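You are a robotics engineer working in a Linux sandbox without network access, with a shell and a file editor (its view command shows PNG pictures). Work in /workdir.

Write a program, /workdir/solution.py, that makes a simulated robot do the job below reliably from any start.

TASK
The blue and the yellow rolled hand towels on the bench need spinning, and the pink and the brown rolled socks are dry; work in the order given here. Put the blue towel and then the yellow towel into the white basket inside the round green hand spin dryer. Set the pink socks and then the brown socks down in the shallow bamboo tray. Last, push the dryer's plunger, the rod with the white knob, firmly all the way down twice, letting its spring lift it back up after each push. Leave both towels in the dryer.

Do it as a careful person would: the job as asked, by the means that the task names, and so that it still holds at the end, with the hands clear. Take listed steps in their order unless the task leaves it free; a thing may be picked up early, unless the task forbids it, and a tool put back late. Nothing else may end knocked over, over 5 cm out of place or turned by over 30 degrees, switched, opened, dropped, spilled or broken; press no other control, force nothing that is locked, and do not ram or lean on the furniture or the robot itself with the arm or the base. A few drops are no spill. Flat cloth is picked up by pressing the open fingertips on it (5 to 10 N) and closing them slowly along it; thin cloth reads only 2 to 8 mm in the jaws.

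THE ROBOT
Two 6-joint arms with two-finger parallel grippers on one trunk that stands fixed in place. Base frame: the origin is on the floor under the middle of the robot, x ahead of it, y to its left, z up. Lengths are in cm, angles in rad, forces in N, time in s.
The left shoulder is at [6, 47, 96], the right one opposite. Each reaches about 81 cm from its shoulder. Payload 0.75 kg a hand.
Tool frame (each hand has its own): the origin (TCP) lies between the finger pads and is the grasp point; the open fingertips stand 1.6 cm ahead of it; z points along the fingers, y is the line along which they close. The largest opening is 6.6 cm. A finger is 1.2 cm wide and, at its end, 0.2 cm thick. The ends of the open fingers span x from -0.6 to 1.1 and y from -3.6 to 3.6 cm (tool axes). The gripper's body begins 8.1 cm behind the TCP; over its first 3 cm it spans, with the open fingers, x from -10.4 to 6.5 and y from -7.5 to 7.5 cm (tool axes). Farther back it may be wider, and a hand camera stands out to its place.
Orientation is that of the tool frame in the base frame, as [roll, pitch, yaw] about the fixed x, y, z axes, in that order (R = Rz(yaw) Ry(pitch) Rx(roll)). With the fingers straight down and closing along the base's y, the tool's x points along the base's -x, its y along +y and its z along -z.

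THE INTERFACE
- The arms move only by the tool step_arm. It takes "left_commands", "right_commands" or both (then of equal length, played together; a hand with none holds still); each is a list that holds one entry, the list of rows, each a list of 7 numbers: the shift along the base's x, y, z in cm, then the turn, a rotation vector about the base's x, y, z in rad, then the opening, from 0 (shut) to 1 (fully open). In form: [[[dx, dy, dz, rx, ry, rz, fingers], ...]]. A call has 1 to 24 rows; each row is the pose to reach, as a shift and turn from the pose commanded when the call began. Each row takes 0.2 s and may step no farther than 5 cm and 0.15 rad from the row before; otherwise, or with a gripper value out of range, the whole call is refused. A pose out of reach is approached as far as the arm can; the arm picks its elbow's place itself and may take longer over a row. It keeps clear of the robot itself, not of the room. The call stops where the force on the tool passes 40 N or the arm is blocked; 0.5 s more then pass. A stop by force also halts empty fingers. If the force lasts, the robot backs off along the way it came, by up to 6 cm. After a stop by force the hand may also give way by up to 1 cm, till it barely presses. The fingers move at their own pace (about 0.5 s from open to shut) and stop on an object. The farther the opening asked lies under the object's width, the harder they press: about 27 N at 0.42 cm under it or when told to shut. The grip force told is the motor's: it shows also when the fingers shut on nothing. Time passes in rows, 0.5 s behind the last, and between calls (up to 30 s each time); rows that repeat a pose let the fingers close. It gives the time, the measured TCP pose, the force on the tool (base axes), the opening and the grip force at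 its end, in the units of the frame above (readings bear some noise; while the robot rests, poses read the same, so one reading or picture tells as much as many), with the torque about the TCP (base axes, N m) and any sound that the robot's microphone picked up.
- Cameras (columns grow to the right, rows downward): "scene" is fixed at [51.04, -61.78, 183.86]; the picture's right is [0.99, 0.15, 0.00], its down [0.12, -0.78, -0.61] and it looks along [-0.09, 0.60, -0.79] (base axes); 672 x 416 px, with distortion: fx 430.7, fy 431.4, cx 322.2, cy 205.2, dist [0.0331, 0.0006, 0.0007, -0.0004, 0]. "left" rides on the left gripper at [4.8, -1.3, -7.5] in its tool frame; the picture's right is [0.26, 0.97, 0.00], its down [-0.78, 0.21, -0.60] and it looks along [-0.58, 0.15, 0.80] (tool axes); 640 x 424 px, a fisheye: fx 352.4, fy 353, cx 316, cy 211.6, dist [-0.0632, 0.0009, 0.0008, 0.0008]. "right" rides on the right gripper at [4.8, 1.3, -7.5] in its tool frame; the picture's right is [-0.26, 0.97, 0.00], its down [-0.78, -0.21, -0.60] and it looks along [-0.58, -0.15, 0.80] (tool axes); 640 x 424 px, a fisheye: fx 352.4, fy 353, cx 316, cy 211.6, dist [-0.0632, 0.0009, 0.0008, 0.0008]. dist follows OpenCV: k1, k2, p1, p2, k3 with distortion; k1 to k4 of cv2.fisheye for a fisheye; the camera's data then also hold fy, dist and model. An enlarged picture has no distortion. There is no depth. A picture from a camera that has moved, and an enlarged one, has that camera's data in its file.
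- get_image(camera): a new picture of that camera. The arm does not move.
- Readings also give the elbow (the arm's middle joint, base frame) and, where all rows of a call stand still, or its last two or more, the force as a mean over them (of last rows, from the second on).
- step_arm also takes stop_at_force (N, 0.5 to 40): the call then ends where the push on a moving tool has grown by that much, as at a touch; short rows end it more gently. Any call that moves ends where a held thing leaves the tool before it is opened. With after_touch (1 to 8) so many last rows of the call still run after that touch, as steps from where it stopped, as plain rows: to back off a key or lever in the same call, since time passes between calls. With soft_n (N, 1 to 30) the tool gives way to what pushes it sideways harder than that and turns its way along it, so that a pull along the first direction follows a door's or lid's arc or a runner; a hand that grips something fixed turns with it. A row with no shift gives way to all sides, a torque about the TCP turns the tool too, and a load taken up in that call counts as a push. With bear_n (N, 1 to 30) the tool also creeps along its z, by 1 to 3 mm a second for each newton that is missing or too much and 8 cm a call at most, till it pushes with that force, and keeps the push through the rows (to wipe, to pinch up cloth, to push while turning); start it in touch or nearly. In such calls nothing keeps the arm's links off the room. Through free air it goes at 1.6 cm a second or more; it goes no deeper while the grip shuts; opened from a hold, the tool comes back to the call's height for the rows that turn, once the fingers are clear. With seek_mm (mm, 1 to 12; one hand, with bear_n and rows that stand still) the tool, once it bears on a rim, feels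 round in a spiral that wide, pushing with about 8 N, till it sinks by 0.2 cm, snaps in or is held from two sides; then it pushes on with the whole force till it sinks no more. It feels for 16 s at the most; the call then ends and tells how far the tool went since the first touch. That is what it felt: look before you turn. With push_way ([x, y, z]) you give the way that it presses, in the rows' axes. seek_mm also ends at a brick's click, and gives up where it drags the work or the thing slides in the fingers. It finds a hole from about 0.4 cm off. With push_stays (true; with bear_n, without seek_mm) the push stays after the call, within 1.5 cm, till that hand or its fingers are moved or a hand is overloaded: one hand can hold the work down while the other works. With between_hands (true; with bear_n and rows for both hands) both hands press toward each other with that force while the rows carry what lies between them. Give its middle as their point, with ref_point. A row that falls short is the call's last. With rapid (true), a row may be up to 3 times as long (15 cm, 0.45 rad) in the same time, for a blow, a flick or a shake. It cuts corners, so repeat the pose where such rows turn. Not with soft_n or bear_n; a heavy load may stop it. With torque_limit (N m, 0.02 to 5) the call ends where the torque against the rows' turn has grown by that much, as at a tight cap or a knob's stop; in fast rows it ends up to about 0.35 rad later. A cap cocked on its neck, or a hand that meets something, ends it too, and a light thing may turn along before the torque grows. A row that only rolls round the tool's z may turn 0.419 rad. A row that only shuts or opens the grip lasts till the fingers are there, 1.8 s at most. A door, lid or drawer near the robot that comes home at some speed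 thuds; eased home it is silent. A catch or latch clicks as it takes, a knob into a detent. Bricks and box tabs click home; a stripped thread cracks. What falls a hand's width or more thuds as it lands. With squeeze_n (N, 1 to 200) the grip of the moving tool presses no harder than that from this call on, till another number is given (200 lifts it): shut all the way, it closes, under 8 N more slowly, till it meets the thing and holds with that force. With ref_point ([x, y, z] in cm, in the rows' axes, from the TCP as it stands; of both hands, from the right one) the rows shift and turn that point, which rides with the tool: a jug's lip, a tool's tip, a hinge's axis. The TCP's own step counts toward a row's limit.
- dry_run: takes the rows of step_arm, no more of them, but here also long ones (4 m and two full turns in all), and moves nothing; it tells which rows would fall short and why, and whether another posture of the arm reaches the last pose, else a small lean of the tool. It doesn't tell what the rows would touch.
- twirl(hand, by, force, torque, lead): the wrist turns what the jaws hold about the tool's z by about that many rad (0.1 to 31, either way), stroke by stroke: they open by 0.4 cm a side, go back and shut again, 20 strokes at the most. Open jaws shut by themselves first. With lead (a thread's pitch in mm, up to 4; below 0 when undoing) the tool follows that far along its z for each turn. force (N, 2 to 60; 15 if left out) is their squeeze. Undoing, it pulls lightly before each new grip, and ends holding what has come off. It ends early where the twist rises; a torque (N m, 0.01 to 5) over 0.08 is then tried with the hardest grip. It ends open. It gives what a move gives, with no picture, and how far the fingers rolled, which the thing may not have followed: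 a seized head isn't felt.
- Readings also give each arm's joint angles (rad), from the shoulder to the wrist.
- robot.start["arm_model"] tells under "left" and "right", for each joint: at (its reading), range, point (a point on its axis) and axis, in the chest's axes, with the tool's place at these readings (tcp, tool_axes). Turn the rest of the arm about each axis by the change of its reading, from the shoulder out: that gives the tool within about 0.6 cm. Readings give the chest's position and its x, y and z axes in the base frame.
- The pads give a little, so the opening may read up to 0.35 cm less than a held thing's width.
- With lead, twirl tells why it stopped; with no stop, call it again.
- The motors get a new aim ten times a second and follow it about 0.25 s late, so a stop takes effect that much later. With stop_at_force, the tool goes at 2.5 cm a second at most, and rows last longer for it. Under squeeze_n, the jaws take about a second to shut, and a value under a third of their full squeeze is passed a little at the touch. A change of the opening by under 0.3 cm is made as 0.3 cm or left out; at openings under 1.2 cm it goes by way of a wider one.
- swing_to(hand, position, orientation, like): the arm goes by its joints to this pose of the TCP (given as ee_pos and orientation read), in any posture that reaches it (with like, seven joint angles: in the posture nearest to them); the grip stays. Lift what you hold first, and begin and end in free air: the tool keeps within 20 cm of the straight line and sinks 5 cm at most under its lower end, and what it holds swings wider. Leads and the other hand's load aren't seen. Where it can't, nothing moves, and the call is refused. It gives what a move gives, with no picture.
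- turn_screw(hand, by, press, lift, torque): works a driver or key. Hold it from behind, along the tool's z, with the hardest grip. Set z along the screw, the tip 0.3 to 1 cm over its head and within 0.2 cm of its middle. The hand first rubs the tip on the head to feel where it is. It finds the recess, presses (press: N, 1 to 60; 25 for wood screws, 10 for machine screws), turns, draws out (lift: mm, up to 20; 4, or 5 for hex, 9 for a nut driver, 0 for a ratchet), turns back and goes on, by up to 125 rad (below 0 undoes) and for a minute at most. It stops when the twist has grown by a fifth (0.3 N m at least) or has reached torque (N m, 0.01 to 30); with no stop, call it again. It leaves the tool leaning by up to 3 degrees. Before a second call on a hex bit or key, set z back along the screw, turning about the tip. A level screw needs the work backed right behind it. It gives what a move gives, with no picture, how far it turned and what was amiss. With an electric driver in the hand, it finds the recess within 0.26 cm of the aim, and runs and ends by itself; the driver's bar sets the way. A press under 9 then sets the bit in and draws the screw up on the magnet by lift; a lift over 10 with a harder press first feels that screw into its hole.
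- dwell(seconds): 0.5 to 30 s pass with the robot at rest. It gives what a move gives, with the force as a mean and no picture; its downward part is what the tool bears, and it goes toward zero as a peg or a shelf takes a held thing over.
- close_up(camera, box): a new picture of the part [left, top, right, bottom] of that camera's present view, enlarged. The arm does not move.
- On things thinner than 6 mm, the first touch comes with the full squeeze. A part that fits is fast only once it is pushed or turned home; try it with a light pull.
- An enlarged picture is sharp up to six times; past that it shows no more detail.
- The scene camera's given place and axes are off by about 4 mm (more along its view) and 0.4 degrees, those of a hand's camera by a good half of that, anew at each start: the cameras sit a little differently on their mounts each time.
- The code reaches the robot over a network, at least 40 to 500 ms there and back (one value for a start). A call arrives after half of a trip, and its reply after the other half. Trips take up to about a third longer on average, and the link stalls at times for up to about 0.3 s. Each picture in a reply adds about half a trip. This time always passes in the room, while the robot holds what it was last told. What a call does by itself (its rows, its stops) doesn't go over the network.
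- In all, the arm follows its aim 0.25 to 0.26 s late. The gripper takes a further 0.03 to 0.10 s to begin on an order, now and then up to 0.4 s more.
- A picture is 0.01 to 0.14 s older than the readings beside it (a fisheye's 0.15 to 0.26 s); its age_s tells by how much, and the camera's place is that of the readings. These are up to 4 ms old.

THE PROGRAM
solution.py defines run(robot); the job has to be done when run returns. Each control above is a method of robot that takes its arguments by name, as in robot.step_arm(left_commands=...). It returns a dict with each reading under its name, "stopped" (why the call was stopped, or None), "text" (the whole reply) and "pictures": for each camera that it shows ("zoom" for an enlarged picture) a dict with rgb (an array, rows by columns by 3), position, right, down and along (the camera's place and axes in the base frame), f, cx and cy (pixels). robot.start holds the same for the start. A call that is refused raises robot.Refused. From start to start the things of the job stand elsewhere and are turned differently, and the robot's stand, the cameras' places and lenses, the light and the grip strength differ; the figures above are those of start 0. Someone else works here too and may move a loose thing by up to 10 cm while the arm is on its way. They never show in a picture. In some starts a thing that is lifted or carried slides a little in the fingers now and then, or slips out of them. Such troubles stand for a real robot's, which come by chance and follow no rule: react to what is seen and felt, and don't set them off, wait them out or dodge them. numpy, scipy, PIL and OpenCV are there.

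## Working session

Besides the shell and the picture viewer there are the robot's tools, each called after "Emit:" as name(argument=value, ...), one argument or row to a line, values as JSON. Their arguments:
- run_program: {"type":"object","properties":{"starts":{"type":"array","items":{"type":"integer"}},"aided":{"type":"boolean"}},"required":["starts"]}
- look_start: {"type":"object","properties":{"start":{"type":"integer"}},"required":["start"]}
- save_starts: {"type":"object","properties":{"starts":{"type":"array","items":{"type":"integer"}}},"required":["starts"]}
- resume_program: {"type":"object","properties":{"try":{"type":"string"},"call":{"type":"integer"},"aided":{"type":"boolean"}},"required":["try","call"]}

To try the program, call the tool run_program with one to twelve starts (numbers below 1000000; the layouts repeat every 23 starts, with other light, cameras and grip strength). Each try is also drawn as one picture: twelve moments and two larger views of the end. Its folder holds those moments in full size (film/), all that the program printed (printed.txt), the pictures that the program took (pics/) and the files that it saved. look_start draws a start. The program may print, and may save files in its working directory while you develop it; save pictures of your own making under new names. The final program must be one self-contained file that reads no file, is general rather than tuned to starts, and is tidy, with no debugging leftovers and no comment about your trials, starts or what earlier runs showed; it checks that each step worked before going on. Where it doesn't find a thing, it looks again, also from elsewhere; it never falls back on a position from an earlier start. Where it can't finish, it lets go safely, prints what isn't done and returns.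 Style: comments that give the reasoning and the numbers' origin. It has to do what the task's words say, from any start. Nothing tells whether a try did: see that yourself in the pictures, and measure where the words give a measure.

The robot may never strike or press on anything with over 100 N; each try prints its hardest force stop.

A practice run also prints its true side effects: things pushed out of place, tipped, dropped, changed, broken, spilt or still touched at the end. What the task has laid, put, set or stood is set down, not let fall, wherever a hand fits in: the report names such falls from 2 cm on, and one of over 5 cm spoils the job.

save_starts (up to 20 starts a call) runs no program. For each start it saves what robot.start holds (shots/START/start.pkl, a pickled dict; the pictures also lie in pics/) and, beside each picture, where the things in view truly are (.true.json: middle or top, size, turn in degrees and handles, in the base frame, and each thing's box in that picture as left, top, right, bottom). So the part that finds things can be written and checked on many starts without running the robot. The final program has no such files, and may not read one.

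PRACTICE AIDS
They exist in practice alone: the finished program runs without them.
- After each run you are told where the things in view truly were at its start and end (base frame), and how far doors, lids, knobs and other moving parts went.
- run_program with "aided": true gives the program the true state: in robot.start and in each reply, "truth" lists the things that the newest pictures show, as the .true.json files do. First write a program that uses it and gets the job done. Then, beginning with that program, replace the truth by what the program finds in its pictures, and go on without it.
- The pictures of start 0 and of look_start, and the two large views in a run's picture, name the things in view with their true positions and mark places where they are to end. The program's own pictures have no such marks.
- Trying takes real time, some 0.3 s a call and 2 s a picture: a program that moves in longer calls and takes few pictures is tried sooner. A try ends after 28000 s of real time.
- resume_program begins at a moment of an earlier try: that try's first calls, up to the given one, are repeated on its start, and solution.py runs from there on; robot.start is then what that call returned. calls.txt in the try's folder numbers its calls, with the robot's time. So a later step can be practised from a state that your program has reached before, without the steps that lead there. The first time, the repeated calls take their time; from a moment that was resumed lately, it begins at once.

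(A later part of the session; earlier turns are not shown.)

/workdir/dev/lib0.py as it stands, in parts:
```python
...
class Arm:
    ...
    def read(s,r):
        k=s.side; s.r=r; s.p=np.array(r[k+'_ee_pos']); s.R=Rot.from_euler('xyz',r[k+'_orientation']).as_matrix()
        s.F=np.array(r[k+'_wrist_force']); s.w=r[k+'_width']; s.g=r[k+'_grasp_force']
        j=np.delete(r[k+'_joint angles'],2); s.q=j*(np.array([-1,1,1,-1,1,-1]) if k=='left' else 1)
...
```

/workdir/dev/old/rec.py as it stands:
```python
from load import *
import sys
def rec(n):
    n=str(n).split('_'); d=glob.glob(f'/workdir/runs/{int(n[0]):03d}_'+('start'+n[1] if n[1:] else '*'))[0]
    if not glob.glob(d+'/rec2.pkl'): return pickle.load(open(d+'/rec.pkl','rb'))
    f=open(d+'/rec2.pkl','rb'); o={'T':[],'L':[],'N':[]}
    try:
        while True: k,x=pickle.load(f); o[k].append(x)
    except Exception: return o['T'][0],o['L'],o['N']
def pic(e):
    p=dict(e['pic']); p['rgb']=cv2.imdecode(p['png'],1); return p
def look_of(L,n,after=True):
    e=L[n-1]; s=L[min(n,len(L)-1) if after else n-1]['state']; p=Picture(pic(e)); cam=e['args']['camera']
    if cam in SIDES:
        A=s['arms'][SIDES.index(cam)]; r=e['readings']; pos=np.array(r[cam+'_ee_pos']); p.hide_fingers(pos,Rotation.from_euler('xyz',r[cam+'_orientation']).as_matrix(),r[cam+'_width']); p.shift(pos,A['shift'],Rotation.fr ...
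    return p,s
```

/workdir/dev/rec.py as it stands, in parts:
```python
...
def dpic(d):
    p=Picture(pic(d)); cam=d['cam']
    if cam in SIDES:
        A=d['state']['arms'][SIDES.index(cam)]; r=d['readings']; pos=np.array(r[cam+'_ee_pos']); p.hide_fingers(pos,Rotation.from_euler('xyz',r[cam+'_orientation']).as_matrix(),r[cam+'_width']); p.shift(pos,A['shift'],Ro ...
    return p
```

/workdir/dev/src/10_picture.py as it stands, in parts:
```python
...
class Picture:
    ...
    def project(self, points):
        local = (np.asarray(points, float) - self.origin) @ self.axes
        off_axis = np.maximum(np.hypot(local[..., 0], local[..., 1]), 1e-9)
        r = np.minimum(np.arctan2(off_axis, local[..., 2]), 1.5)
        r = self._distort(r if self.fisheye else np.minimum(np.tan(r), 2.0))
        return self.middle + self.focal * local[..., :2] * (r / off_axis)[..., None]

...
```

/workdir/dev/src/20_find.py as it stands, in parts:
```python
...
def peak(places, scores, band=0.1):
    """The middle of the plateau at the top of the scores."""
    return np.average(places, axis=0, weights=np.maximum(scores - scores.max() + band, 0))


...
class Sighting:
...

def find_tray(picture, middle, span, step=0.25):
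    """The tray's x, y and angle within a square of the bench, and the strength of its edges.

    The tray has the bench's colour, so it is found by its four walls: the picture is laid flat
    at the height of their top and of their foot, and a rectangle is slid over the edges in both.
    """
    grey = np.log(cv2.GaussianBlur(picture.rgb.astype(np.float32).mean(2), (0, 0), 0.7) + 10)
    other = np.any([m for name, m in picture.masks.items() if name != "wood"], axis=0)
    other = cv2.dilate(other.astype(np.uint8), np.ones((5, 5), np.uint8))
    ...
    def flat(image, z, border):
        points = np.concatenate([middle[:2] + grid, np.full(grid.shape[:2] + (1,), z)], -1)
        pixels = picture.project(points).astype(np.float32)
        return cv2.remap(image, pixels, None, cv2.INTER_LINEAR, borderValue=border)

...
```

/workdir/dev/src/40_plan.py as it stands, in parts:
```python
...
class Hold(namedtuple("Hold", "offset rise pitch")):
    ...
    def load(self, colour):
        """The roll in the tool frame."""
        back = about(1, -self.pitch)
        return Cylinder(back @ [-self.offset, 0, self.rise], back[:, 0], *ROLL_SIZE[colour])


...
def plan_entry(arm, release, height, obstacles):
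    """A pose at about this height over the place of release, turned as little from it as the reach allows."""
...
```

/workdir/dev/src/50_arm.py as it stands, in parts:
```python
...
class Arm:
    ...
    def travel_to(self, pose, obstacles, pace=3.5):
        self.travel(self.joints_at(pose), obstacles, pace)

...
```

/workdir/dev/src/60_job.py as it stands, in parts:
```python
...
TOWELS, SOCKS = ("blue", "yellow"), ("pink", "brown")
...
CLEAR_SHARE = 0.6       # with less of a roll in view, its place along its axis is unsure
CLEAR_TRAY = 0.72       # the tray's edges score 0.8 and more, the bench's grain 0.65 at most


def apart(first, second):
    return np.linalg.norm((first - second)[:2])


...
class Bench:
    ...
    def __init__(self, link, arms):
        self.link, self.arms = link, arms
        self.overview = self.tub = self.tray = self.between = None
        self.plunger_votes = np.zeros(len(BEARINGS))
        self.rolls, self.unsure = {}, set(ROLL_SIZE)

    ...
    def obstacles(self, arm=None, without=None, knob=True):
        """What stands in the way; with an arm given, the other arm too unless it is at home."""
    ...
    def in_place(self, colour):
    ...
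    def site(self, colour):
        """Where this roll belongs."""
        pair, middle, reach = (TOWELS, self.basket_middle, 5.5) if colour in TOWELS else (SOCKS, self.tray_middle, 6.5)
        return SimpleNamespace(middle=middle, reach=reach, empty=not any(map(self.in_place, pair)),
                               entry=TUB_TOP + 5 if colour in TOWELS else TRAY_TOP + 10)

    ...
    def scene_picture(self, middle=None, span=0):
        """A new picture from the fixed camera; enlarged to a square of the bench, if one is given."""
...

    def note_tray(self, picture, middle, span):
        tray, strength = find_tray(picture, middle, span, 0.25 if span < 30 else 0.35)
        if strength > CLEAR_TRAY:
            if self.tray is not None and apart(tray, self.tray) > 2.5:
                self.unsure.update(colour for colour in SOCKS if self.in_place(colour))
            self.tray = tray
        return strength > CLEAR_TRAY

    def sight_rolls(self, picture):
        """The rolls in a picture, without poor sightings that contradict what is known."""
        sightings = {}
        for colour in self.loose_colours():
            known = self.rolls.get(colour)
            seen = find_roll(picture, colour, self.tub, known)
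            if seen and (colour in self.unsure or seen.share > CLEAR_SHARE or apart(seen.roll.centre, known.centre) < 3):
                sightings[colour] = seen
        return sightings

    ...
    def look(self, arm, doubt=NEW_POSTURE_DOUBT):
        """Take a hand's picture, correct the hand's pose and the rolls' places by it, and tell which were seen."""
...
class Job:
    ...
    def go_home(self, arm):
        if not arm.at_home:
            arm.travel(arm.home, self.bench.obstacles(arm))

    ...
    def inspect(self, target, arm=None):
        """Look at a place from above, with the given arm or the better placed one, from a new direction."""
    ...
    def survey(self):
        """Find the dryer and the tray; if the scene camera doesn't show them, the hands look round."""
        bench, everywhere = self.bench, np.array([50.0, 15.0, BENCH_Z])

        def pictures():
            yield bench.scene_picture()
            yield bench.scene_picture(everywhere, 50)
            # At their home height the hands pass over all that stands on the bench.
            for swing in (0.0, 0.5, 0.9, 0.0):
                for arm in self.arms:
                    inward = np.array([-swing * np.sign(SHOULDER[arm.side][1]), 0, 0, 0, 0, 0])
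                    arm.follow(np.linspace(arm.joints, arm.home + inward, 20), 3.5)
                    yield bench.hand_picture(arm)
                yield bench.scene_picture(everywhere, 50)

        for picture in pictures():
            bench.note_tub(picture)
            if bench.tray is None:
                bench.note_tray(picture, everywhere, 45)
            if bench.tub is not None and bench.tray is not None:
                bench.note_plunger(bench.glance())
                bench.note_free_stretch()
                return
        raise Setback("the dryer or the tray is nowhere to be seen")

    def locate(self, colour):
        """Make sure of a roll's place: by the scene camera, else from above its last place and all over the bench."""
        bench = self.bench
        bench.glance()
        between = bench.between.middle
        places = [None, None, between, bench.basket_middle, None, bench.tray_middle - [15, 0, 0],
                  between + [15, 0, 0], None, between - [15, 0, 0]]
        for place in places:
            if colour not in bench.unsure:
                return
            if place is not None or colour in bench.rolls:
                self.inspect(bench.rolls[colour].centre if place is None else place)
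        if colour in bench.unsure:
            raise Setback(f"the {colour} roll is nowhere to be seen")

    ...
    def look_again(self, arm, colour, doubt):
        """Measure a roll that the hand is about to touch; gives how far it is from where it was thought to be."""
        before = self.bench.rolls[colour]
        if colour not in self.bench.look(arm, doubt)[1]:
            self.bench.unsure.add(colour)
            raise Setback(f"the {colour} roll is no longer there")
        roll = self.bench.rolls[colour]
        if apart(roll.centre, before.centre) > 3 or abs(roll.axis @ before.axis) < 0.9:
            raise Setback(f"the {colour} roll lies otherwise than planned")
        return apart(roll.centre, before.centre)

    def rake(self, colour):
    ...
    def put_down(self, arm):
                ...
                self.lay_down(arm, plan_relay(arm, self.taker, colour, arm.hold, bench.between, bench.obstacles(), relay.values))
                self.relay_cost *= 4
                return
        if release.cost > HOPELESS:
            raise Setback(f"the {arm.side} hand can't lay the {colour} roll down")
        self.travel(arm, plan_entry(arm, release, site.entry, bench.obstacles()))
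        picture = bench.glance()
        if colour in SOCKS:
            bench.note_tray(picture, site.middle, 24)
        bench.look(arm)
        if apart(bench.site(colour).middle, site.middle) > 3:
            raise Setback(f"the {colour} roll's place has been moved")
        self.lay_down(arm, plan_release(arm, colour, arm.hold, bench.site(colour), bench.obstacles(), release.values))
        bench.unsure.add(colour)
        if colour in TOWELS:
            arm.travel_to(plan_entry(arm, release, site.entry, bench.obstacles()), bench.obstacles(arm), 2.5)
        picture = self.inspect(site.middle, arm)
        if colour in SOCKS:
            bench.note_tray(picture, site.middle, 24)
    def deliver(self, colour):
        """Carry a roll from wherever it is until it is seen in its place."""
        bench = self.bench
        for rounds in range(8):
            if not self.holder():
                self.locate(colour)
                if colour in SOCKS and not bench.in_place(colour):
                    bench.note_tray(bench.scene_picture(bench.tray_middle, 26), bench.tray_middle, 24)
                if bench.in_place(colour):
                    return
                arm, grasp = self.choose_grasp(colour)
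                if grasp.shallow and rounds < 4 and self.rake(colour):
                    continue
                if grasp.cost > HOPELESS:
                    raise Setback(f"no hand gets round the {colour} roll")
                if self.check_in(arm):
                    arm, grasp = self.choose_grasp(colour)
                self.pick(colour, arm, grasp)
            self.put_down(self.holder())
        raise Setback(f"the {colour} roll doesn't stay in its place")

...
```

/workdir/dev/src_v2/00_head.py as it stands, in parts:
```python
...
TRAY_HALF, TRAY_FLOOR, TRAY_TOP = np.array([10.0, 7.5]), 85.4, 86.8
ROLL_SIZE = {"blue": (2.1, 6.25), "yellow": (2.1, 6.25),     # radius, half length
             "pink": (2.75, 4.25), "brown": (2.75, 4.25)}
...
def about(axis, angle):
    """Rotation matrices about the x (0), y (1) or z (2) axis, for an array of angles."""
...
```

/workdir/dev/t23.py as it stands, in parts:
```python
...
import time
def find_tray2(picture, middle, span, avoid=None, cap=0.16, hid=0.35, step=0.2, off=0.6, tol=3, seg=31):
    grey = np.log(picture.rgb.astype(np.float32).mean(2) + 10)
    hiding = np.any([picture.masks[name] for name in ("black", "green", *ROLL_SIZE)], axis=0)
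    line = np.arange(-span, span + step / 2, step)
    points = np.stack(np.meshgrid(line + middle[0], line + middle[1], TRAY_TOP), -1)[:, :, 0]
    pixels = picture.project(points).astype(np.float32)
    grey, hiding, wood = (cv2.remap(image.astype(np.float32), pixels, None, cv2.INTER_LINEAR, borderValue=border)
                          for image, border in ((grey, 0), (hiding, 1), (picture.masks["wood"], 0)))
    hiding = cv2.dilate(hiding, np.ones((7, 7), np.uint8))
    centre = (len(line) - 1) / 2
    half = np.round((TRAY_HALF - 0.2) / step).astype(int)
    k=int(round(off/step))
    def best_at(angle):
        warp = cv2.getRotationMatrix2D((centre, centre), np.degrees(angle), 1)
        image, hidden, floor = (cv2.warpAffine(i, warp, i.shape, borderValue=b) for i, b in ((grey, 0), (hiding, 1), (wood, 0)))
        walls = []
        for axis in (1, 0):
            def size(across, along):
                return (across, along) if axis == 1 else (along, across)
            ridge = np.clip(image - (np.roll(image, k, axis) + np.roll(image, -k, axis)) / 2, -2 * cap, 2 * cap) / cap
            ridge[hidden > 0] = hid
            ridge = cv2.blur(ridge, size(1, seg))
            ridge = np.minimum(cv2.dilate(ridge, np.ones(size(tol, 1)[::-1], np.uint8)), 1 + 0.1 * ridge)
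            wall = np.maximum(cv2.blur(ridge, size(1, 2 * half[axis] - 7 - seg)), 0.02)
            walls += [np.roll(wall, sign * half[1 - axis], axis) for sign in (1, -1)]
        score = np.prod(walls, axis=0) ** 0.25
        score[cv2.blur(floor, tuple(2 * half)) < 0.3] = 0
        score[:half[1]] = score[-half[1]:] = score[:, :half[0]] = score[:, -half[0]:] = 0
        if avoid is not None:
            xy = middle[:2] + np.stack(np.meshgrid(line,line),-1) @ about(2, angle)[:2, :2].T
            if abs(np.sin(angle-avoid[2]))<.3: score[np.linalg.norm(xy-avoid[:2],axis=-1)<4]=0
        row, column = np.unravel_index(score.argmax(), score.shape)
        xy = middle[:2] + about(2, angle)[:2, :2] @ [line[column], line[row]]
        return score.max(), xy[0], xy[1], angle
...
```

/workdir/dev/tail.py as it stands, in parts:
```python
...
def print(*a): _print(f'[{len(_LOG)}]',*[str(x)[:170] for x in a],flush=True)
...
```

```bash
cd /workdir/dev; python3 - <<'E'
s=open('t23.py').read()
a=s.index("            ridge = np.clip(image"); b=s.index("            wall = np.maximum")
s=s[:a]+'''            def flanks(i, d):
                return (np.roll(i, d, axis) + np.roll(i, -d, axis)) / 2
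            near = flanks(image, k)
            ridge = np.clip((image - near) / cap, -2, 2)
            far = flanks(cv2.blur(image * (1 - hidden), size(7, 1)), kf) / np.maximum(flanks(cv2.blur(1 - hidden, size(7, 1)), kf), 1e-3)
            valley = np.clip((far - near) / cap2, -2, 2)
            ridge[hidden > 0] = valley[hidden > 0] = hid
            ridge = np.minimum(cv2.blur(ridge, size(1, seg)), cv2.blur(valley, size(1, seg)))
            ridge = np.minimum(cv2.dilate(ridge, np.ones(size(tol, 1)[::-1], np.uint8)), 1 + 0.1 * ridge)
'''+s[b:]
s=s.replace("cap=0.16, hid=0.35,","cap=0.16, cap2=0.2, kf=13, hid=0.3,").replace("hiding = cv2.dilate(hiding, np.ones((7, 7), np.uint8))","hiding = cv2.dilate(np.ceil(hiding), np.ones((7, 7), np.uint8))")
open('t23.py','w').write(s)
E
(timeout 550 python3 t23.py 4 "" v > o1.txt &  timeout 550 python3 t23.py 4 "cap2=0.3" > o2.txt; wait); tail -2 o1.txt; tail -2 o2.txt; awk '$6<0.85 || $12>0.65' o1.txt | head -70
```

```text
scene 85 of 90 true q [0.47 0.54 0.59 0.73 0.87] false q [0.5  0.59 0.65 0.69] wrong best [0.5  0.57 0.61 0.66]
left 17 of 31 true q [0.43 0.46 0.49 0.64 0.72] false q [0.5  0.57 0.58 0.6 ] wrong best [0.49 0.53 0.54 0.56]
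scene 76 of 90 true q [0.41 0.55 0.58 0.67 0.82] false q [0.47 0.56 0.6  0.64] wrong best [0.56 0.58 0.61 0.62]
left 17 of 31 true q [0.39 0.42 0.44 0.59 0.67] false q [0.48 0.53 0.56 0.57] wrong best [0.48 0.48 0.51 0.51]
10_20 1 scene survey s 0.83 err 1.0 ang -0 false 0.44 t 0.36
10_5 66 left inspect s 0.72 err 1.5 ang -0 false 0.57 t 0.40
10_5 95 left put_down s 0.48 err 21.9 ang -7 false 0.48 t 0.37
12_20 1 scene survey s 0.83 err 1.0 ang -0 false 0.44 t 0.39
12_20 66 scene put_down s 0.84 err 1.0 ang -0 false 0.47 t 0.37
12_20 76 scene locate s 0.71 err 0.8 ang -0 false 0.59 t 0.38
12_20 94 left inspect s 0.83 err 1.3 ang -0 false 0.55 t 0.45
13_0 2 scene survey s 0.55 err 2.2 ang -0 false 0.52 t 0.45
13_0 24 scene locate s 0.57 err 2.2 ang -0 false 0.53 t 0.47
13_0 42 scene locate s 0.54 err 2.2 ang -0 false 0.51 t 0.47
13_0 71 scene locate s 0.54 err 2.2 ang -0 false 0.53 t 0.42
13_0 102 scene locate s 0.67 err 2.2 ang -0 false 0.51 t 0.34
13_0 115 left put_down s 0.50 err 1.5 ang -0 false 0.41 t 0.37
13_0 130 scene locate s 0.64 err 2.2 ang -0 false 0.53 t 0.36
13_0 142 left put_down s 0.56 err 22.7 ang -2 false 0.56 t 0.37
13_10 1 scene survey s 0.72 err 0.6 ang -1 false 0.51 t 0.39
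13_10 24 scene locate s 0.67 err 0.6 ang -1 false 0.51 t 0.37
13_10 38 left put_down s 0.42 err 18.6 ang -29 false 0.42 t 0.27
13_10 63 scene locate s 0.75 err 0.6 ang -1 false 0.51 t 0.25
13_10 85 left inspect s 0.75 err 0.9 ang -0 false 0.56 t 0.25
13_10 96 scene locate s 0.73 err 2.6 ang -1 false 0.48 t 0.34
13_10 114 left inspect s 0.73 err 0.9 ang -0 false 0.57 t 0.33
13_11 15 left put_down s 0.00 err 35.4 ang 45 false 0.00 t 0.46
13_11 53 left put_down s 0.00 err 35.4 ang 45 false 0.00 t 0.46
13_11 93 left put_down s 0.42 err 15.9 ang -0 false 0.42 t 0.46
13_13 1 scene survey s 0.52 err 0.6 ang -0 false 0.41 t 0.46
13_13 14 scene put_down s 0.59 err 0.7 ang -3 false 0.54 t 0.48
13_13 41 scene locate s 0.60 err 0.4 ang -0 false 0.42 t 0.46
13_13 58 scene locate s 0.47 err 0.4 ang -2 false 0.43 t 0.45
13_13 80 scene _run_code s 0.81 err 2.6 ang -0 false 0.46 t 0.46
13_13 99 scene locate s 0.63 err 0.4 ang -2 false 0.42 t 0.46
13_13 111 left put_down s 0.54 err 7.8 ang 4 false 0.54 t 0.48
13_16 41 left put_down s 0.00 err 35.4 ang 45 false 0.00 t 0.42
13_17 5 left inspect s 0.70 err 0.6 ang -0 false 0.50 t 0.37
13_17 82 scene locate s 0.57 err 17.1 ang 1 false 0.57 t 0.37
13_17 103 scene _run_code s 0.66 err 22.8 ang -3 false 0.66 t 0.38
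13_17 122 scene locate s 0.75 err 0.4 ang -0 false 0.68 t 0.36
13_17 135 left put_down s 0.42 err 17.9 ang -42 false 0.42 t 0.45
14_21 1 scene survey s 0.72 err 0.4 ang -3 false 0.52 t 0.46
14_21 28 scene locate s 0.84 err 0.2 ang -3 false 0.43 t 0.42
14_21 61 left inspect s 0.42 err 18.4 ang 0 false 0.42 t 0.42
14_21 74 scene put_down s 0.70 err 0.4 ang -1 false 0.56 t 0.44
14_21 83 scene locate s 0.50 err 3.4 ang 1 false 0.47 t 0.43
14_21 101 left inspect s 0.74 err 0.4 ang 2 false 0.55 t 0.43
14_22 86 left put_down s 0.47 err 1.0 ang -0 false 0.47 t 0.44
14_22 112 scene locate s 0.84 err 0.3 ang -0 false 0.52 t 0.44
14_24 84 left put_down s 0.51 err 1.8 ang -0 false 0.49 t 0.66
14_24 93 scene _run_code s 0.82 err 0.2 ang -0 false 0.69 t 0.82
14_25 82 scene locate s 0.77 err 1.8 ang -1 false 0.47 t 0.49
14_25 94 left put_down s 0.49 err 14.8 ang -8 false 0.49 t 0.43
14_25 126 scene _run_code s 0.70 err 1.4 ang -0 false 0.48 t 0.45
14_26 5 left inspect s 0.64 err 0.2 ang -0 false 0.56 t 0.45
14_26 54 left put_down s 0.46 err 21.1 ang -11 false 0.46 t 0.46
14_26 109 scene put_down s 0.73 err 0.6 ang -0 false 0.52 t 0.44
14_29 27 left inspect s 0.67 err 1.7 ang -0 false 0.52 t 0.46
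14_29 52 scene put_down s 0.77 err 1.6 ang -0 false 0.45 t 0.45
14_29 73 scene put_down s 0.60 err 1.1 ang -0 false 0.44 t 0.45
14_29 82 scene locate s 0.81 err 0.4 ang -1 false 0.46 t 0.43
14_30 94 scene put_down s 0.57 err 0.3 ang -0 false 0.55 t 0.44
14_30 103 scene locate s 0.49 err 1.0 ang -7 false 0.48 t 0.44
14_30 120 left inspect s 0.65 err 0.2 ang -2 false 0.58 t 0.45
14_32 1 scene survey s 0.68 err 1.0 ang -0 false 0.49 t 0.41
14_32 44 scene locate s 0.80 err 0.7 ang -0 false 0.44 t 0.46
14_32 58 left put_down s 0.43 err 2.0 ang 5 false 0.37 t 0.45
14_32 67 scene _run_code s 0.82 err 0.7 ang -0 false 0.49 t 0.31
14_32 86 left put_down s 0.48 err 18.1 ang -12 false 0.48 t 0.36
14_35 72 scene _run_code s 0.61 err 17.7 ang 5 false 0.61 t 0.46
14_35 90 scene locate s 0.46 err 17.7 ang 5 false 0.46 t 0.53
14_35 102 left put_down s 0.53 err 22.7 ang 3 false 0.53 t 0.46
scene 85 of 90 true q [0.47 0.54 0.59 0.73 0.87] false q [0.5  0.59 0.65 0.69] wrong best [0.5  0.57 0.61 0.66]
```

```bash
cd /workdir/dev; python3 - <<'E'
s=open('t23.py').read()
a=s.index("        walls = []"); b=s.index("        score[cv2.blur(floor")
s=s[:a]+'''        score = 0
        for axis in (0, 1):
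            reach = half[axis] - 4
            stretch = (reach, 1) if axis == 0 else (1, reach)
            ridge = np.clip(image - (np.roll(image, k, axis) + np.roll(image, -k, axis)) / 2, -cap, cap)
            shown = cv2.blur(1 - hidden, stretch)
            contrast = cv2.blur(ridge * (1 - hidden), stretch) / np.maximum(shown, 0.05)
            contrast = cv2.dilate(contrast, np.ones((tol, 1) if axis == 0 else (1, tol), np.uint8))
            evidence = shown * np.log(np.clip(contrast, lo, hi) / mid)
            score = score + sum(np.roll(evidence, (side * half[1 - axis], end * reach // 2), (axis, 1 - axis))
                                for side in (1, -1) for end in (1, -1))
'''+s[b:]
s=s.replace("cap=0.16, cap2=0.2, kf=13, hid=0.3,","cap=0.4, lo=0.015, hi=0.25, mid=0.09,").replace("] = 0\n","] = -9\n").replace("<4]=0","<4]=-9")
open('t23.py','w').write(s)
E
sed -n 1,45p t23.py; (timeout 550 python3 t23.py 4 "" v > o1.txt &  timeout 550 python3 t23.py 4 "off=0.4" > o2.txt; wait); tail -2 o1.txt; tail -2 o2.txt; awk '$6<4.5 || $12>3.5' o1.txt | head -70
```

```text
from rec import *
import time
def find_tray2(picture, middle, span, avoid=None, cap=0.4, lo=0.015, hi=0.25, mid=0.09, step=0.2, off=0.6, tol=3, seg=31):
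    grey = np.log(picture.rgb.astype(np.float32).mean(2) + 10)
    hiding = np.any([picture.masks[name] for name in ("black", "green", *ROLL_SIZE)], axis=0)
    line = np.arange(-span, span + step / 2, step)
    points = np.stack(np.meshgrid(line + middle[0], line + middle[1], TRAY_TOP), -1)[:, :, 0]
    pixels = picture.project(points).astype(np.float32)
    grey, hiding, wood = (cv2.remap(image.astype(np.float32), pixels, None, cv2.INTER_LINEAR, borderValue=border)
                          for image, border in ((grey, 0), (hiding, 1), (picture.masks["wood"], 0)))
    hiding = cv2.dilate(np.ceil(hiding), np.ones((7, 7), np.uint8))
    centre = (len(line) - 1) / 2
    half = np.round((TRAY_HALF - 0.2) / step).astype(int)
    k=int(round(off/step))
    def best_at(angle):
        warp = cv2.getRotationMatrix2D((centre, centre), np.degrees(angle), 1)
        image, hidden, floor = (cv2.warpAffine(i, warp, i.shape, borderValue=b) for i, b in ((grey, 0), (hiding, 1), (wood, 0)))
        score = 0
        for axis in (0, 1):
            reach = half[axis] - 4
            stretch = (reach, 1) if axis == 0 else (1, reach)
            ridge = np.clip(image - (np.roll(image, k, axis) + np.roll(image, -k, axis)) / 2, -cap, cap)
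            shown = cv2.blur(1 - hidden, stretch)
            contrast = cv2.blur(ridge * (1 - hidden), stretch) / np.maximum(shown, 0.05)
            contrast = cv2.dilate(contrast, np.ones((tol, 1) if axis == 0 else (1, tol), np.uint8))
            evidence = shown * np.log(np.clip(contrast, lo, hi) / mid)
            score = score + sum(np.roll(evidence, (side * half[1 - axis], end * reach // 2), (axis, 1 - axis))
                                for side in (1, -1) for end in (1, -1))
        score[cv2.blur(floor, tuple(2 * half)) < 0.3] = -9
        score[:half[1]] = score[-half[1]:] = score[:, :half[0]] = score[:, -half[0]:] = -9
        if avoid is not None:
            xy = middle[:2] + np.stack(np.meshgrid(line,line),-1) @ about(2, angle)[:2, :2].T
            if abs(np.sin(angle-avoid[2]))<.3: score[np.linalg.norm(xy-avoid[:2],axis=-1)<4]=-9
        row, column = np.unravel_index(score.argmax(), score.shape)
        xy = middle[:2] + about(2, angle)[:2, :2] @ [line[column], line[row]]
        return score.max(), xy[0], xy[1], angle
    angle = max(best_at(a) for a in np.radians(np.arange(0, 180, 3.0)))[3]
    strength, *pose = max(best_at(angle + a) for a in np.radians(np.arange(-2, 2.1, 1.0)))
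    return np.array(pose), strength
if __name__=='__main__':
    D=pickle.load(open('tds.pkl','rb')); R=[]
    kw=eval('dict('+(sys.argv[2] if len(sys.argv)>2 else '')+')')
    D=[d for d in D if d['cam']!='right'][::int(sys.argv[1])]
    for d in D:
        p=dpic(d); t=time.time(); a,s=find_tray2(p,d['tray'],25,**kw); t=time.time()-t; b,f=find_tray2(p,d['tray'],25,d['tray'],**kw)
scene 88 of 90 true q [3.34 4.09 4.8  5.92 7.21] false q [2.55 3.73 4.07 4.47] wrong best [2.62 2.92]
left 14 of 31 true q [2.07 2.79 3.27 4.12 5.09] false q [2.24 3.11 3.27 3.65] wrong best [2.28 2.32 2.42 2.78]
scene 88 of 90 true q [1.6  4.41 5.45 6.42 7.44] false q [1.4  2.8  3.16 3.67] wrong best [1.7  1.72]
left 15 of 31 true q [1.64 1.94 2.34 3.   4.04] false q [1.92 2.42 2.96 3.53] wrong best [1.98 2.04 2.05 2.19]
10_5 52 scene put_down s 8.17 err 0.7 ang -0 false 3.56 t 0.63
10_5 83 scene locate s 7.67 err 0.7 ang -0 false 3.62 t 0.33
10_5 95 left put_down s 1.94 err 22.8 ang -1 false 1.94 t 0.34
12_20 23 scene locate s 8.17 err 0.9 ang -0 false 3.63 t 0.30
12_20 76 scene locate s 5.30 err 0.9 ang -0 false 4.09 t 0.37
13_0 24 scene locate s 4.00 err 2.0 ang -0 false 2.91 t 0.35
13_0 42 scene locate s 4.21 err 2.0 ang -0 false 1.69 t 0.35
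13_0 102 scene locate s 4.07 err 2.0 ang -0 false 1.43 t 0.53
13_0 115 left put_down s 2.07 err 1.7 ang -0 false 1.77 t 0.35
13_0 142 left put_down s 2.78 err 22.5 ang -3 false 2.78 t 0.36
13_10 38 left put_down s 1.23 err 15.2 ang -37 false 1.23 t 0.39
13_10 114 left inspect s 4.36 err 0.7 ang 2 false 3.02 t 0.28
13_11 2 scene survey s 8.17 err 0.8 ang 1 false 3.60 t 0.32
13_11 15 left put_down s -9.00 err 35.4 ang 45 false -9.00 t 0.33
13_11 37 scene put_down s 8.17 err 0.8 ang 1 false 3.71 t 0.36
13_11 53 left put_down s -9.00 err 35.4 ang 45 false -9.00 t 0.31
13_11 81 scene locate s 7.27 err 0.6 ang 1 false 3.70 t 0.30
13_11 93 left put_down s 1.59 err 7.7 ang -4 false 1.59 t 0.30
13_13 1 scene survey s 3.34 err 0.6 ang -0 false 1.02 t 0.30
13_13 111 left put_down s 2.28 err 7.8 ang 4 false 2.28 t 0.31
13_16 41 left put_down s -9.00 err 35.4 ang 45 false -9.00 t 0.31
13_17 5 left inspect s 4.04 err 0.9 ang -0 false 1.67 t 0.32
13_17 31 scene locate s 6.64 err 0.8 ang -0 false 3.86 t 0.31
13_17 57 scene locate s 6.98 err 0.8 ang -0 false 3.85 t 0.31
13_17 82 scene locate s 7.09 err 0.8 ang -0 false 4.04 t 0.34
13_17 103 scene _run_code s 7.35 err 0.9 ang -0 false 3.64 t 0.35
13_17 122 scene locate s 7.12 err 0.3 ang -3 false 3.86 t 0.33
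13_17 135 left put_down s 1.63 err 17.5 ang -44 false 1.63 t 0.41
14_21 61 left inspect s 2.04 err 18.4 ang 3 false 2.04 t 0.33
14_21 74 scene put_down s 5.87 err 0.4 ang -0 false 3.67 t 0.32
14_22 86 left put_down s 2.32 err 16.3 ang 9 false 2.32 t 0.49
14_24 2 scene survey s 7.27 err 0.2 ang -0 false 3.67 t 0.30
14_24 24 scene locate s 7.61 err 0.2 ang -0 false 3.72 t 0.30
14_24 43 scene locate s 7.29 err 0.2 ang -0 false 3.66 t 0.31
14_24 64 scene _run_code s 7.89 err 0.4 ang -0 false 3.60 t 0.27
14_24 84 left put_down s 2.42 err 3.2 ang -0 false 2.26 t 0.28
14_24 93 scene _run_code s 5.58 err 0.2 ang -0 false 3.79 t 0.27
14_24 110 scene locate s 6.63 err 0.2 ang -0 false 4.05 t 0.27
14_25 94 left put_down s 2.09 err 16.8 ang 1 false 2.09 t 0.27
14_26 5 left inspect s 3.18 err 0.3 ang -2 false 2.78 t 0.26
14_26 54 left put_down s 1.52 err 21.7 ang -5 false 1.52 t 0.54
14_29 27 left inspect s 3.50 err 0.4 ang -0 false 2.61 t 0.34
14_29 73 scene put_down s 4.37 err 0.4 ang -0 false 2.11 t 0.66
14_30 23 scene locate s 5.93 err 0.3 ang -0 false 4.47 t 0.28
14_30 72 scene put_down s 5.71 err 0.2 ang -0 false 4.12 t 0.39
14_30 94 scene put_down s 3.45 err 0.4 ang -2 false 3.23 t 0.27
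14_30 103 scene locate s 2.92 err 14.6 ang -1 false 2.92 t 0.27
14_30 120 left inspect s 5.17 err 0.2 ang -0 false 3.65 t 0.28
14_32 1 scene survey s 4.14 err 0.9 ang -0 false 1.54 t 0.27
14_32 58 left put_down s 2.14 err 18.5 ang 3 false 2.14 t 0.33
14_32 86 left put_down s 1.85 err 15.8 ang 10 false 1.85 t 0.34
14_35 72 scene _run_code s 3.75 err 0.3 ang -0 false 3.05 t 0.64
14_35 90 scene locate s 2.62 err 14.6 ang 1 false 2.62 t 0.70
14_35 102 left put_down s 1.71 err 23.0 ang -0 false 1.71 t 0.28
scene 88 of 90 true q [3.34 4.09 4.8  5.92 7.21] false q [2.55 3.73 4.07 4.47] wrong best [2.62 2.92]
left 14 of 31 true q [2.07 2.79 3.27 4.12 5.09] false q [2.24 3.11 3.27 3.65] wrong best [2.28 2.32 2.42 2.78]
```

```bash
cd /workdir/dev; (timeout 570 python3 t23.py 3 "off=0.4,mid=0.075,hi=0.2" v > o1.txt &  timeout 570 python3 t23.py 3 "off=0.4,tol=5,mid=0.075,hi=0.2" v > o2.txt; wait); tail -2 o1.txt; tail -2 o2.txt; paste <(awk '{print $1,$2,$3,$4,$6,$8,$12}' o1.txt) <(awk '{print "|",$6,$8,$12}' o2.txt) | awk '$3=="left" && $4=="inspect" || $3=="scene" && ($5<4.5 || $6>1.1)'
```

```text
scene 128 of 130 true q [2.83 4.62 5.48 6.4  7.68] false q [1.89 3.41 3.88 4.67] wrong best [2.18 2.79]
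left 16 of 32 true q [1.29 2.49 2.93 3.38 4.3 ] false q [2.03 2.95 3.31 3.65] wrong best [2.02 2.07 2.07 2.43]
scene 128 of 130 true q [2.83 4.9  5.78 6.51 7.71] false q [2.43 3.5  3.96 4.75] wrong best [2.45 2.83]
left 16 of 32 true q [1.3  2.56 3.12 3.67 4.98] false q [2.06 3.2  3.31 3.68] wrong best [2.04 2.14 2.31 2.54]
10_5 66 left inspect 4.22 1.7 2.03	| 4.53 1.6 2.06
10_5 82 left inspect 5.96 1.6 2.56	| 6.35 1.3 2.64
10_5 101 left inspect 4.54 1.3 2.48	| 5.12 1.4 2.79
13_0 141 scene put_down 6.41 1.2 2.45	| 6.51 1.4 2.58
13_10 85 left inspect 4.83 0.8 1.85	| 4.84 0.6 2.07
13_16 85 left inspect 5.85 0.2 2.64	| 5.88 0.4 2.70
13_16 106 left inspect 4.38 0.6 3.29	| 5.43 0.6 3.29
13_17 5 left inspect 3.43 0.4 1.34	| 3.72 1.0 1.39
14_24 83 scene put_down 4.43 0.4 3.27	| 4.53 0.6 3.30
14_24 102 scene put_down 4.37 0.2 2.49	| 4.37 0.2 3.26
14_25 1 scene survey 6.61 2.0 -0.09	| 6.64 1.8 -0.07
14_25 15 scene put_down 7.78 2.0 1.28	| 7.80 2.2 1.41
14_25 28 left inspect 3.24 2.8 2.85	| 3.27 3.0 2.86
14_25 43 scene locate 7.79 2.0 0.54	| 7.81 2.2 0.54
14_25 63 scene locate 7.70 2.0 1.29	| 7.73 2.2 1.49
14_25 83 scene locate 7.85 2.0 1.79	| 7.85 2.2 1.92
14_25 102 scene pump 6.17 2.0 2.41	| 6.23 2.2 2.47
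14_26 97 left inspect 5.68 0.9 3.14	| 6.24 0.6 3.23
14_26 116 left inspect 3.42 1.2 2.08	| 3.52 1.2 2.16
14_30 1 scene survey 4.18 0.2 1.95	| 4.21 0.6 2.04
14_30 27 left inspect 3.80 0.6 2.97	| 3.84 0.8 3.02
14_30 101 left inspect 4.99 0.9 2.69	| 5.42 1.0 2.83
14_30 104 scene _run_code 2.79 17.6 2.79	| 2.83 17.6 2.83
14_30 120 left inspect 5.15 0.2 3.65	| 5.28 0.3 3.68
14_30 149 scene _run_code 3.15 0.3 2.52	| 3.23 0.4 2.57
14_35 82 scene put_down 2.83 0.6 2.53	| 2.83 0.4 2.53
14_35 90 scene locate 2.18 17.8 2.18	| 2.45 17.5 2.45
14_35 101 scene put_down 4.34 0.3 3.85	| 4.41 0.2 3.90
14_35 130 left inspect 2.97 0.6 2.59	| 7.39 0.6 3.22
```

```bash
cd /workdir/dev; cp -r src src_v3; python3 - <<'E'
s=open('src/20_find.py').read()
a=s.index("def find_tray(")
s=s[:a]+'''def find_tray(picture, middle, span):
    """The tray's x, y and angle within a square of the bench, and the evidence for it (8 at most).

    The tray has the bench's colour, but its rim is a thin bright line between shaded walls. The picture
    is laid flat at the rim's height and a rectangle slid over it. Each half of each side speaks for it
    if its line stands out more than the bench's grain, against it if less, and not at all if hidden.
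    """
    step, grain = 0.2, 0.075
    line = np.arange(-span, span + step / 2, step)
    pixels = picture.project(np.stack(np.meshgrid(line + middle[0], line + middle[1], TRAY_TOP), -1)[:, :, 0])
    grey, wood, clear = (
        cv2.remap(image.astype(np.float32), pixels.astype(np.float32), None, cv2.INTER_LINEAR)
        for image in (np.log(picture.rgb.mean(2) + 10), picture.masks["wood"],
                      ~np.any([picture.masks[name] for name in ("black", "green", *ROLL_SIZE)], axis=0)))
    clear = cv2.erode(np.floor(clear + 0.01), np.ones((7, 7), np.uint8))
    half = np.round((TRAY_HALF - 0.2) / step).astype(int)

    def best_at(angle):
        warp = cv2.getRotationMatrix2D(((len(line) - 1) / 2,) * 2, np.degrees(angle), 1)
        image, floor, shown = (cv2.warpAffine(flat, warp, flat.shape) for flat in (grey, wood, clear))
        score = 0
        for axis in (0, 1):
            length = half[axis] - 4             # leaves out the rounded corner
            along = (1, length) if axis else (length, 1)
            ridge = np.clip(image - (np.roll(image, 2, axis) + np.roll(image, -2, axis)) / 2, -0.4, 0.4)
            share = cv2.blur(shown, along)
            contrast = cv2.blur(ridge * shown, along) / np.maximum(share, 0.05)
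            # A hand's picture may put a side 0.4 cm off.
            contrast = cv2.dilate(contrast, np.ones((1, 5) if axis else (5, 1), np.uint8))
            evidence = share * np.log(np.clip(contrast / grain, 0.2, np.e))
            score += sum(np.roll(evidence, (side * half[1 - axis], end * length // 2), (axis, 1 - axis))
                         for side in (1, -1) for end in (1, -1))
        score[cv2.blur(floor, tuple(2 * half)) < 0.3] = 0
        score[:half[1]] = score[-half[1]:] = score[:, :half[0]] = score[:, -half[0]:] = 0
        row, column = np.unravel_index(cv2.GaussianBlur(score, (0, 0), 1.5).argmax(), score.shape)
        return score[row, column], angle, middle[:2] + about(2, angle)[:2, :2] @ [line[column], line[row]]

    rough = max((best_at(angle) for angle in np.radians(np.arange(0, 180, 3.0))), key=lambda fit: fit[0])[1]
    scores, angles, places = zip(*(best_at(rough + angle) for angle in np.radians(np.arange(-4, 4.1))))
    return np.append(places[np.argmax(scores)], peak(np.array(angles), np.array(scores), 0.3)), max(scores)
'''
open('src/20_find.py','w').write(s)
E
cat > t25.py <<'E'
from rec import *
D=pickle.load(open('tds.pkl','rb'))
D=[d for d in D if d['cam']!='right'][int(sys.argv[1])::4]; R=[]
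for d in D:
    p=dpic(d); a,s=find_tray(p,d['tray'],25); e=apart(a,d['tray']); ang=np.degrees(np.arcsin(np.sin(2*(a[2]-d['tray'][2]))))/2
    R.append((d['cam'],s,e,ang))
    if (e>3.2 and s>2.6) or (e<3.2 and (abs(ang)>2.5 or s<3.5) and 'put_down' not in d['stack'][-3]): print(d['run'],d['n'],d['cam'],d['stack'][-3],f"s {s:.2f} err {e:.1f} ang {ang:.1f}")
for cam in ('scene','left'):
    ok=np.array([r[1:] for r in R if r[0]==cam and r[2]<3.2]); print(cam,len(ok),np.quantile(ok[:,0],[0,.05,.25,.5]),'err',np.quantile(ok[:,1],[.5,.9,1]),'ang',np.quantile(abs(ok[:,2]),[.5,.9,1]))
E
(timeout 570 python3 t25.py 0 > o1.txt &  timeout 570 python3 t25.py 1 > o2.txt; wait); cat o1.txt o2.txt; cat t6.py
```

```text
13_10 114 left inspect s 4.06 err 0.8 ang 2.9
13_13 1 scene survey s 3.03 err 0.7 ang -0.0
13_17 5 left inspect s 3.36 err 0.4 ang 0.0
14_26 5 left inspect s 2.90 err 0.4 ang -1.6
14_29 27 left inspect s 3.35 err 0.6 ang 1.1
scene 88 [3.03 4.93 6.47 7.63] err [0.57 1.22 2.01] ang [0.19 0.88 1.36]
left 15 [1.66 1.89 3.35 4.89] err [0.63 1.5  1.65] ang [0.67 1.88 2.93]
13_0 74 left inspect s 2.91 err 0.8 ang -0.7
13_0 148 left inspect s 5.33 err 1.6 ang 2.5
13_11 61 left inspect s 2.62 err 23.0 ang 0.1
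13_17 34 left inspect s 2.95 err 17.4 ang 1.0
14_25 28 left inspect s 3.17 err 2.5 ang 1.1
14_26 110 left put_down s 3.17 err 17.9 ang 1.3
14_30 104 scene _run_code s 2.82 err 17.7 ang 1.3
14_30 121 scene locate s 2.78 err 18.8 ang -0.5
scene 89 [2.87 4.66 6.33 7.8 ] err [0.57 0.96 2.01] ang [0.23 1.09 2.  ]
left 15 [1.44 2.47 4.46 5.22] err [1.08 2.2  3.06] ang [1.08 2.14 2.51]
from load import *
import time,sys
wrap=lambda a,m=180:(np.degrees(a)+m/2)%m-m/2
for i in range(int(sys.argv[1]),int(sys.argv[2])):
    t0=time.time(); p=Picture(start(i)['pictures']['scene']); T=truth(i); tub,ts=find_tub(p)
    if tub is None: print(i,'NO TUB'); continue
    o=f'{i:2d} tub{(tub.centre-T["tub"].centre)[:2].round(1)}{ts:.1f}'
    A=np.radians(np.arange(0,360,1.)); sc=plunger_agreement(p,tub,A); b=A[sc.argmax()]; sc=sc.max(); o+=f' pl{wrap(b-bearing(T["knob"].centre-T["tub"].centre),360):.0f}/{sc:.2f}'
    if len(sys.argv)>3: tr,sc=find_tray(p,np.array([50,15.]),45,.35); o+=f' tray{(tr[:2]-T["tray"][:2]).round(1)}{wrap(tr[2]-np.pi/2):.0f}/{sc:.2f}'
    for c in ROLL_SIZE:
        r=find_roll(p,c,tub); sh=r and r.share; r=r and r.roll
        o+=f' {c[:2]}'+('-' if r is None else f'{(r.centre-T[c].centre-tub.centre+T['tub'].centre)[:2].round(1)}{wrap(bearing(r.axis)-bearing(T[c].axis)):.0f}/{sh:.1f}')
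    print(o.replace('. ','.0 ').replace('.]','.0]').replace('0.','.').replace('  ',' ').replace('[ ','[').replace(' ]',']'),f'{time.time()-t0:.0f}s',flush=True)
```

```bash
cd /workdir/dev; python3 - <<'E'
s=open('src/60_job.py').read()
s=s.replace('''CLEAR_TRAY = 0.72       # the tray's edges score 0.8 and more, the bench's grain 0.65 at most
''','''# Evidence for the tray: it scores 5 to 8 in full view; one of its sides and some grain score about 3 at most.
TRAY_FOUND, TRAY_CONFIRMED = 4.0, 3.0
''')
s=s.replace('''self.rolls, self.unsure = {}, set(ROLL_SIZE)''','''self.rolls, self.unsure = {}, {"tray", *ROLL_SIZE}''')
a=s.index("    def note_tray("); b=s.index("    def sight_rolls(")
s=s[:a]+'''    def note_tray(self, picture, middle=None, span=25):
        """Look for the tray around its last place, or around `middle`; a new place needs the stronger evidence."""
        tray, evidence = find_tray(picture, self.tray if middle is None else middle, span)
        moved = self.tray is None or apart(tray, self.tray) > 3
        if evidence > (TRAY_FOUND if moved else TRAY_CONFIRMED):
            if moved:
                self.unsure.update([colour for colour in SOCKS if self.in_place(colour)])
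            self.tray = tray
            self.unsure.discard("tray")

'''+s[b:]
s=s.replace('''            if bench.tray is None:
                bench.note_tray(picture, everywhere, 45)
            if bench.tub is not None and bench.tray is not None:
                bench.note_plunger''','''            if "tray" in bench.unsure:
                bench.note_tray(picture, everywhere, 45)
            if bench.tub is not None and "tray" not in bench.unsure:
                bench.note_plunger''')
s=s.replace('''    def locate(self, colour):''','''    def locate_tray(self):
        """Make sure of the tray's place: by the scene camera, else from above, else by a new survey."""
        bench = self.bench
        bench.note_tray(bench.scene_picture(bench.tray_middle, 26))
        for _ in range(2):
            if "tray" in bench.unsure:
                bench.note_tray(self.inspect(bench.tray_middle))
        if "tray" in bench.unsure:
            for arm in self.arms:
                self.go_home(arm)
            self.survey()

    def locate(self, colour):''')
s=s.replace('''            bench.note_tray(picture, site.middle, 24)
        bench.look(arm)
''','''            bench.note_tray(picture)
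        bench.look(arm)
''')
s=s.replace('''        bench.unsure.add(colour)
        if colour in TOWELS:
            arm.travel_to(plan_entry(arm, release, site.entry, bench.obstacles()), bench.obstacles(arm), 2.5)
        picture = self.inspect(site.middle, arm)
        if colour in SOCKS:
            bench.note_tray(picture, site.middle, 24)
''','''        # The roll counts as put away only once it, and the tray round a sock, have been seen anew.
        bench.unsure.add(colour)
        if colour in TOWELS:
            arm.travel_to(plan_entry(arm, release, site.entry, bench.obstacles()), bench.obstacles(arm), 2.5)
            self.inspect(site.middle, arm)
        else:
            bench.unsure.add("tray")
            bench.note_tray(self.inspect(site.middle, arm))
''')
s=s.replace('''                self.locate(colour)
                if colour in SOCKS and not bench.in_place(colour):
                    bench.note_tray(bench.scene_picture(bench.tray_middle, 26), bench.tray_middle, 24)
                if bench.in_place(colour):
''','''                if colour in SOCKS and (not bench.in_place(colour) or "tray" in bench.unsure):
                    self.locate_tray()
                self.locate(colour)
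                if bench.in_place(colour):
''')
open('src/60_job.py','w').write(s)
E
python3 v.py 14_35 2 640 135 135m; cat t17.py t18.py
```

```text
# regression of find_roll on recorded pictures: share and error against the true place (offset by the scene camera's error)
from rec import *
out=[]
for run in sys.argv[2:]:
    T0,L,N=rec(run); last=None
    for e in L:
        if 'pic' not in e or e['n']<4 or e['control']=='step_arm' or e['state']['tub'] is None: continue
        p,s=look_of(L,e['n']); s0=e['state']; tub=standing_tub(s['tub'])
        tr=[t for t in (e['truth'] or []) if t['name'].startswith('rolled')]
        for c in ROLL_SIZE:
            if any(a['colour']==c for a in s0['arms']): continue
            ex=Cylinder(*s0['rolls'][c],*ROLL_SIZE[c]) if c in s0['rolls'] else None
            r=find_roll(p,c,tub,ex)
            cand=[np.array(t['centre']) for t in tr if ('towel' in t['name'])==(c in TOWELS)]
            err=min([np.linalg.norm((r.roll.centre-x)[:2]) for x in cand],default=-1) if r else None
            out.append((run,e['n'],c,e['args']['camera'],r and r.share,err))
pickle.dump(out,open(sys.argv[1],'wb'))
import pickle,numpy as np
a,b=pickle.load(open('o_old.pkl','rb')),pickle.load(open('o_new.pkl','rb'))
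print(len(a),sum(x[4] is not None for x in a),sum(x[4] is not None for x in b))
f=lambda x:'-' if x[4] is None else f'{x[4]:.2f}/{x[5]:.1f}'
for x,y in zip(a,b):
    if (x[4] is None)!=(y[4] is None) or (x[4] and (abs(x[5]-y[5])>.5 or y[5]>3)): print(x[:4],f(x),f(y))
```

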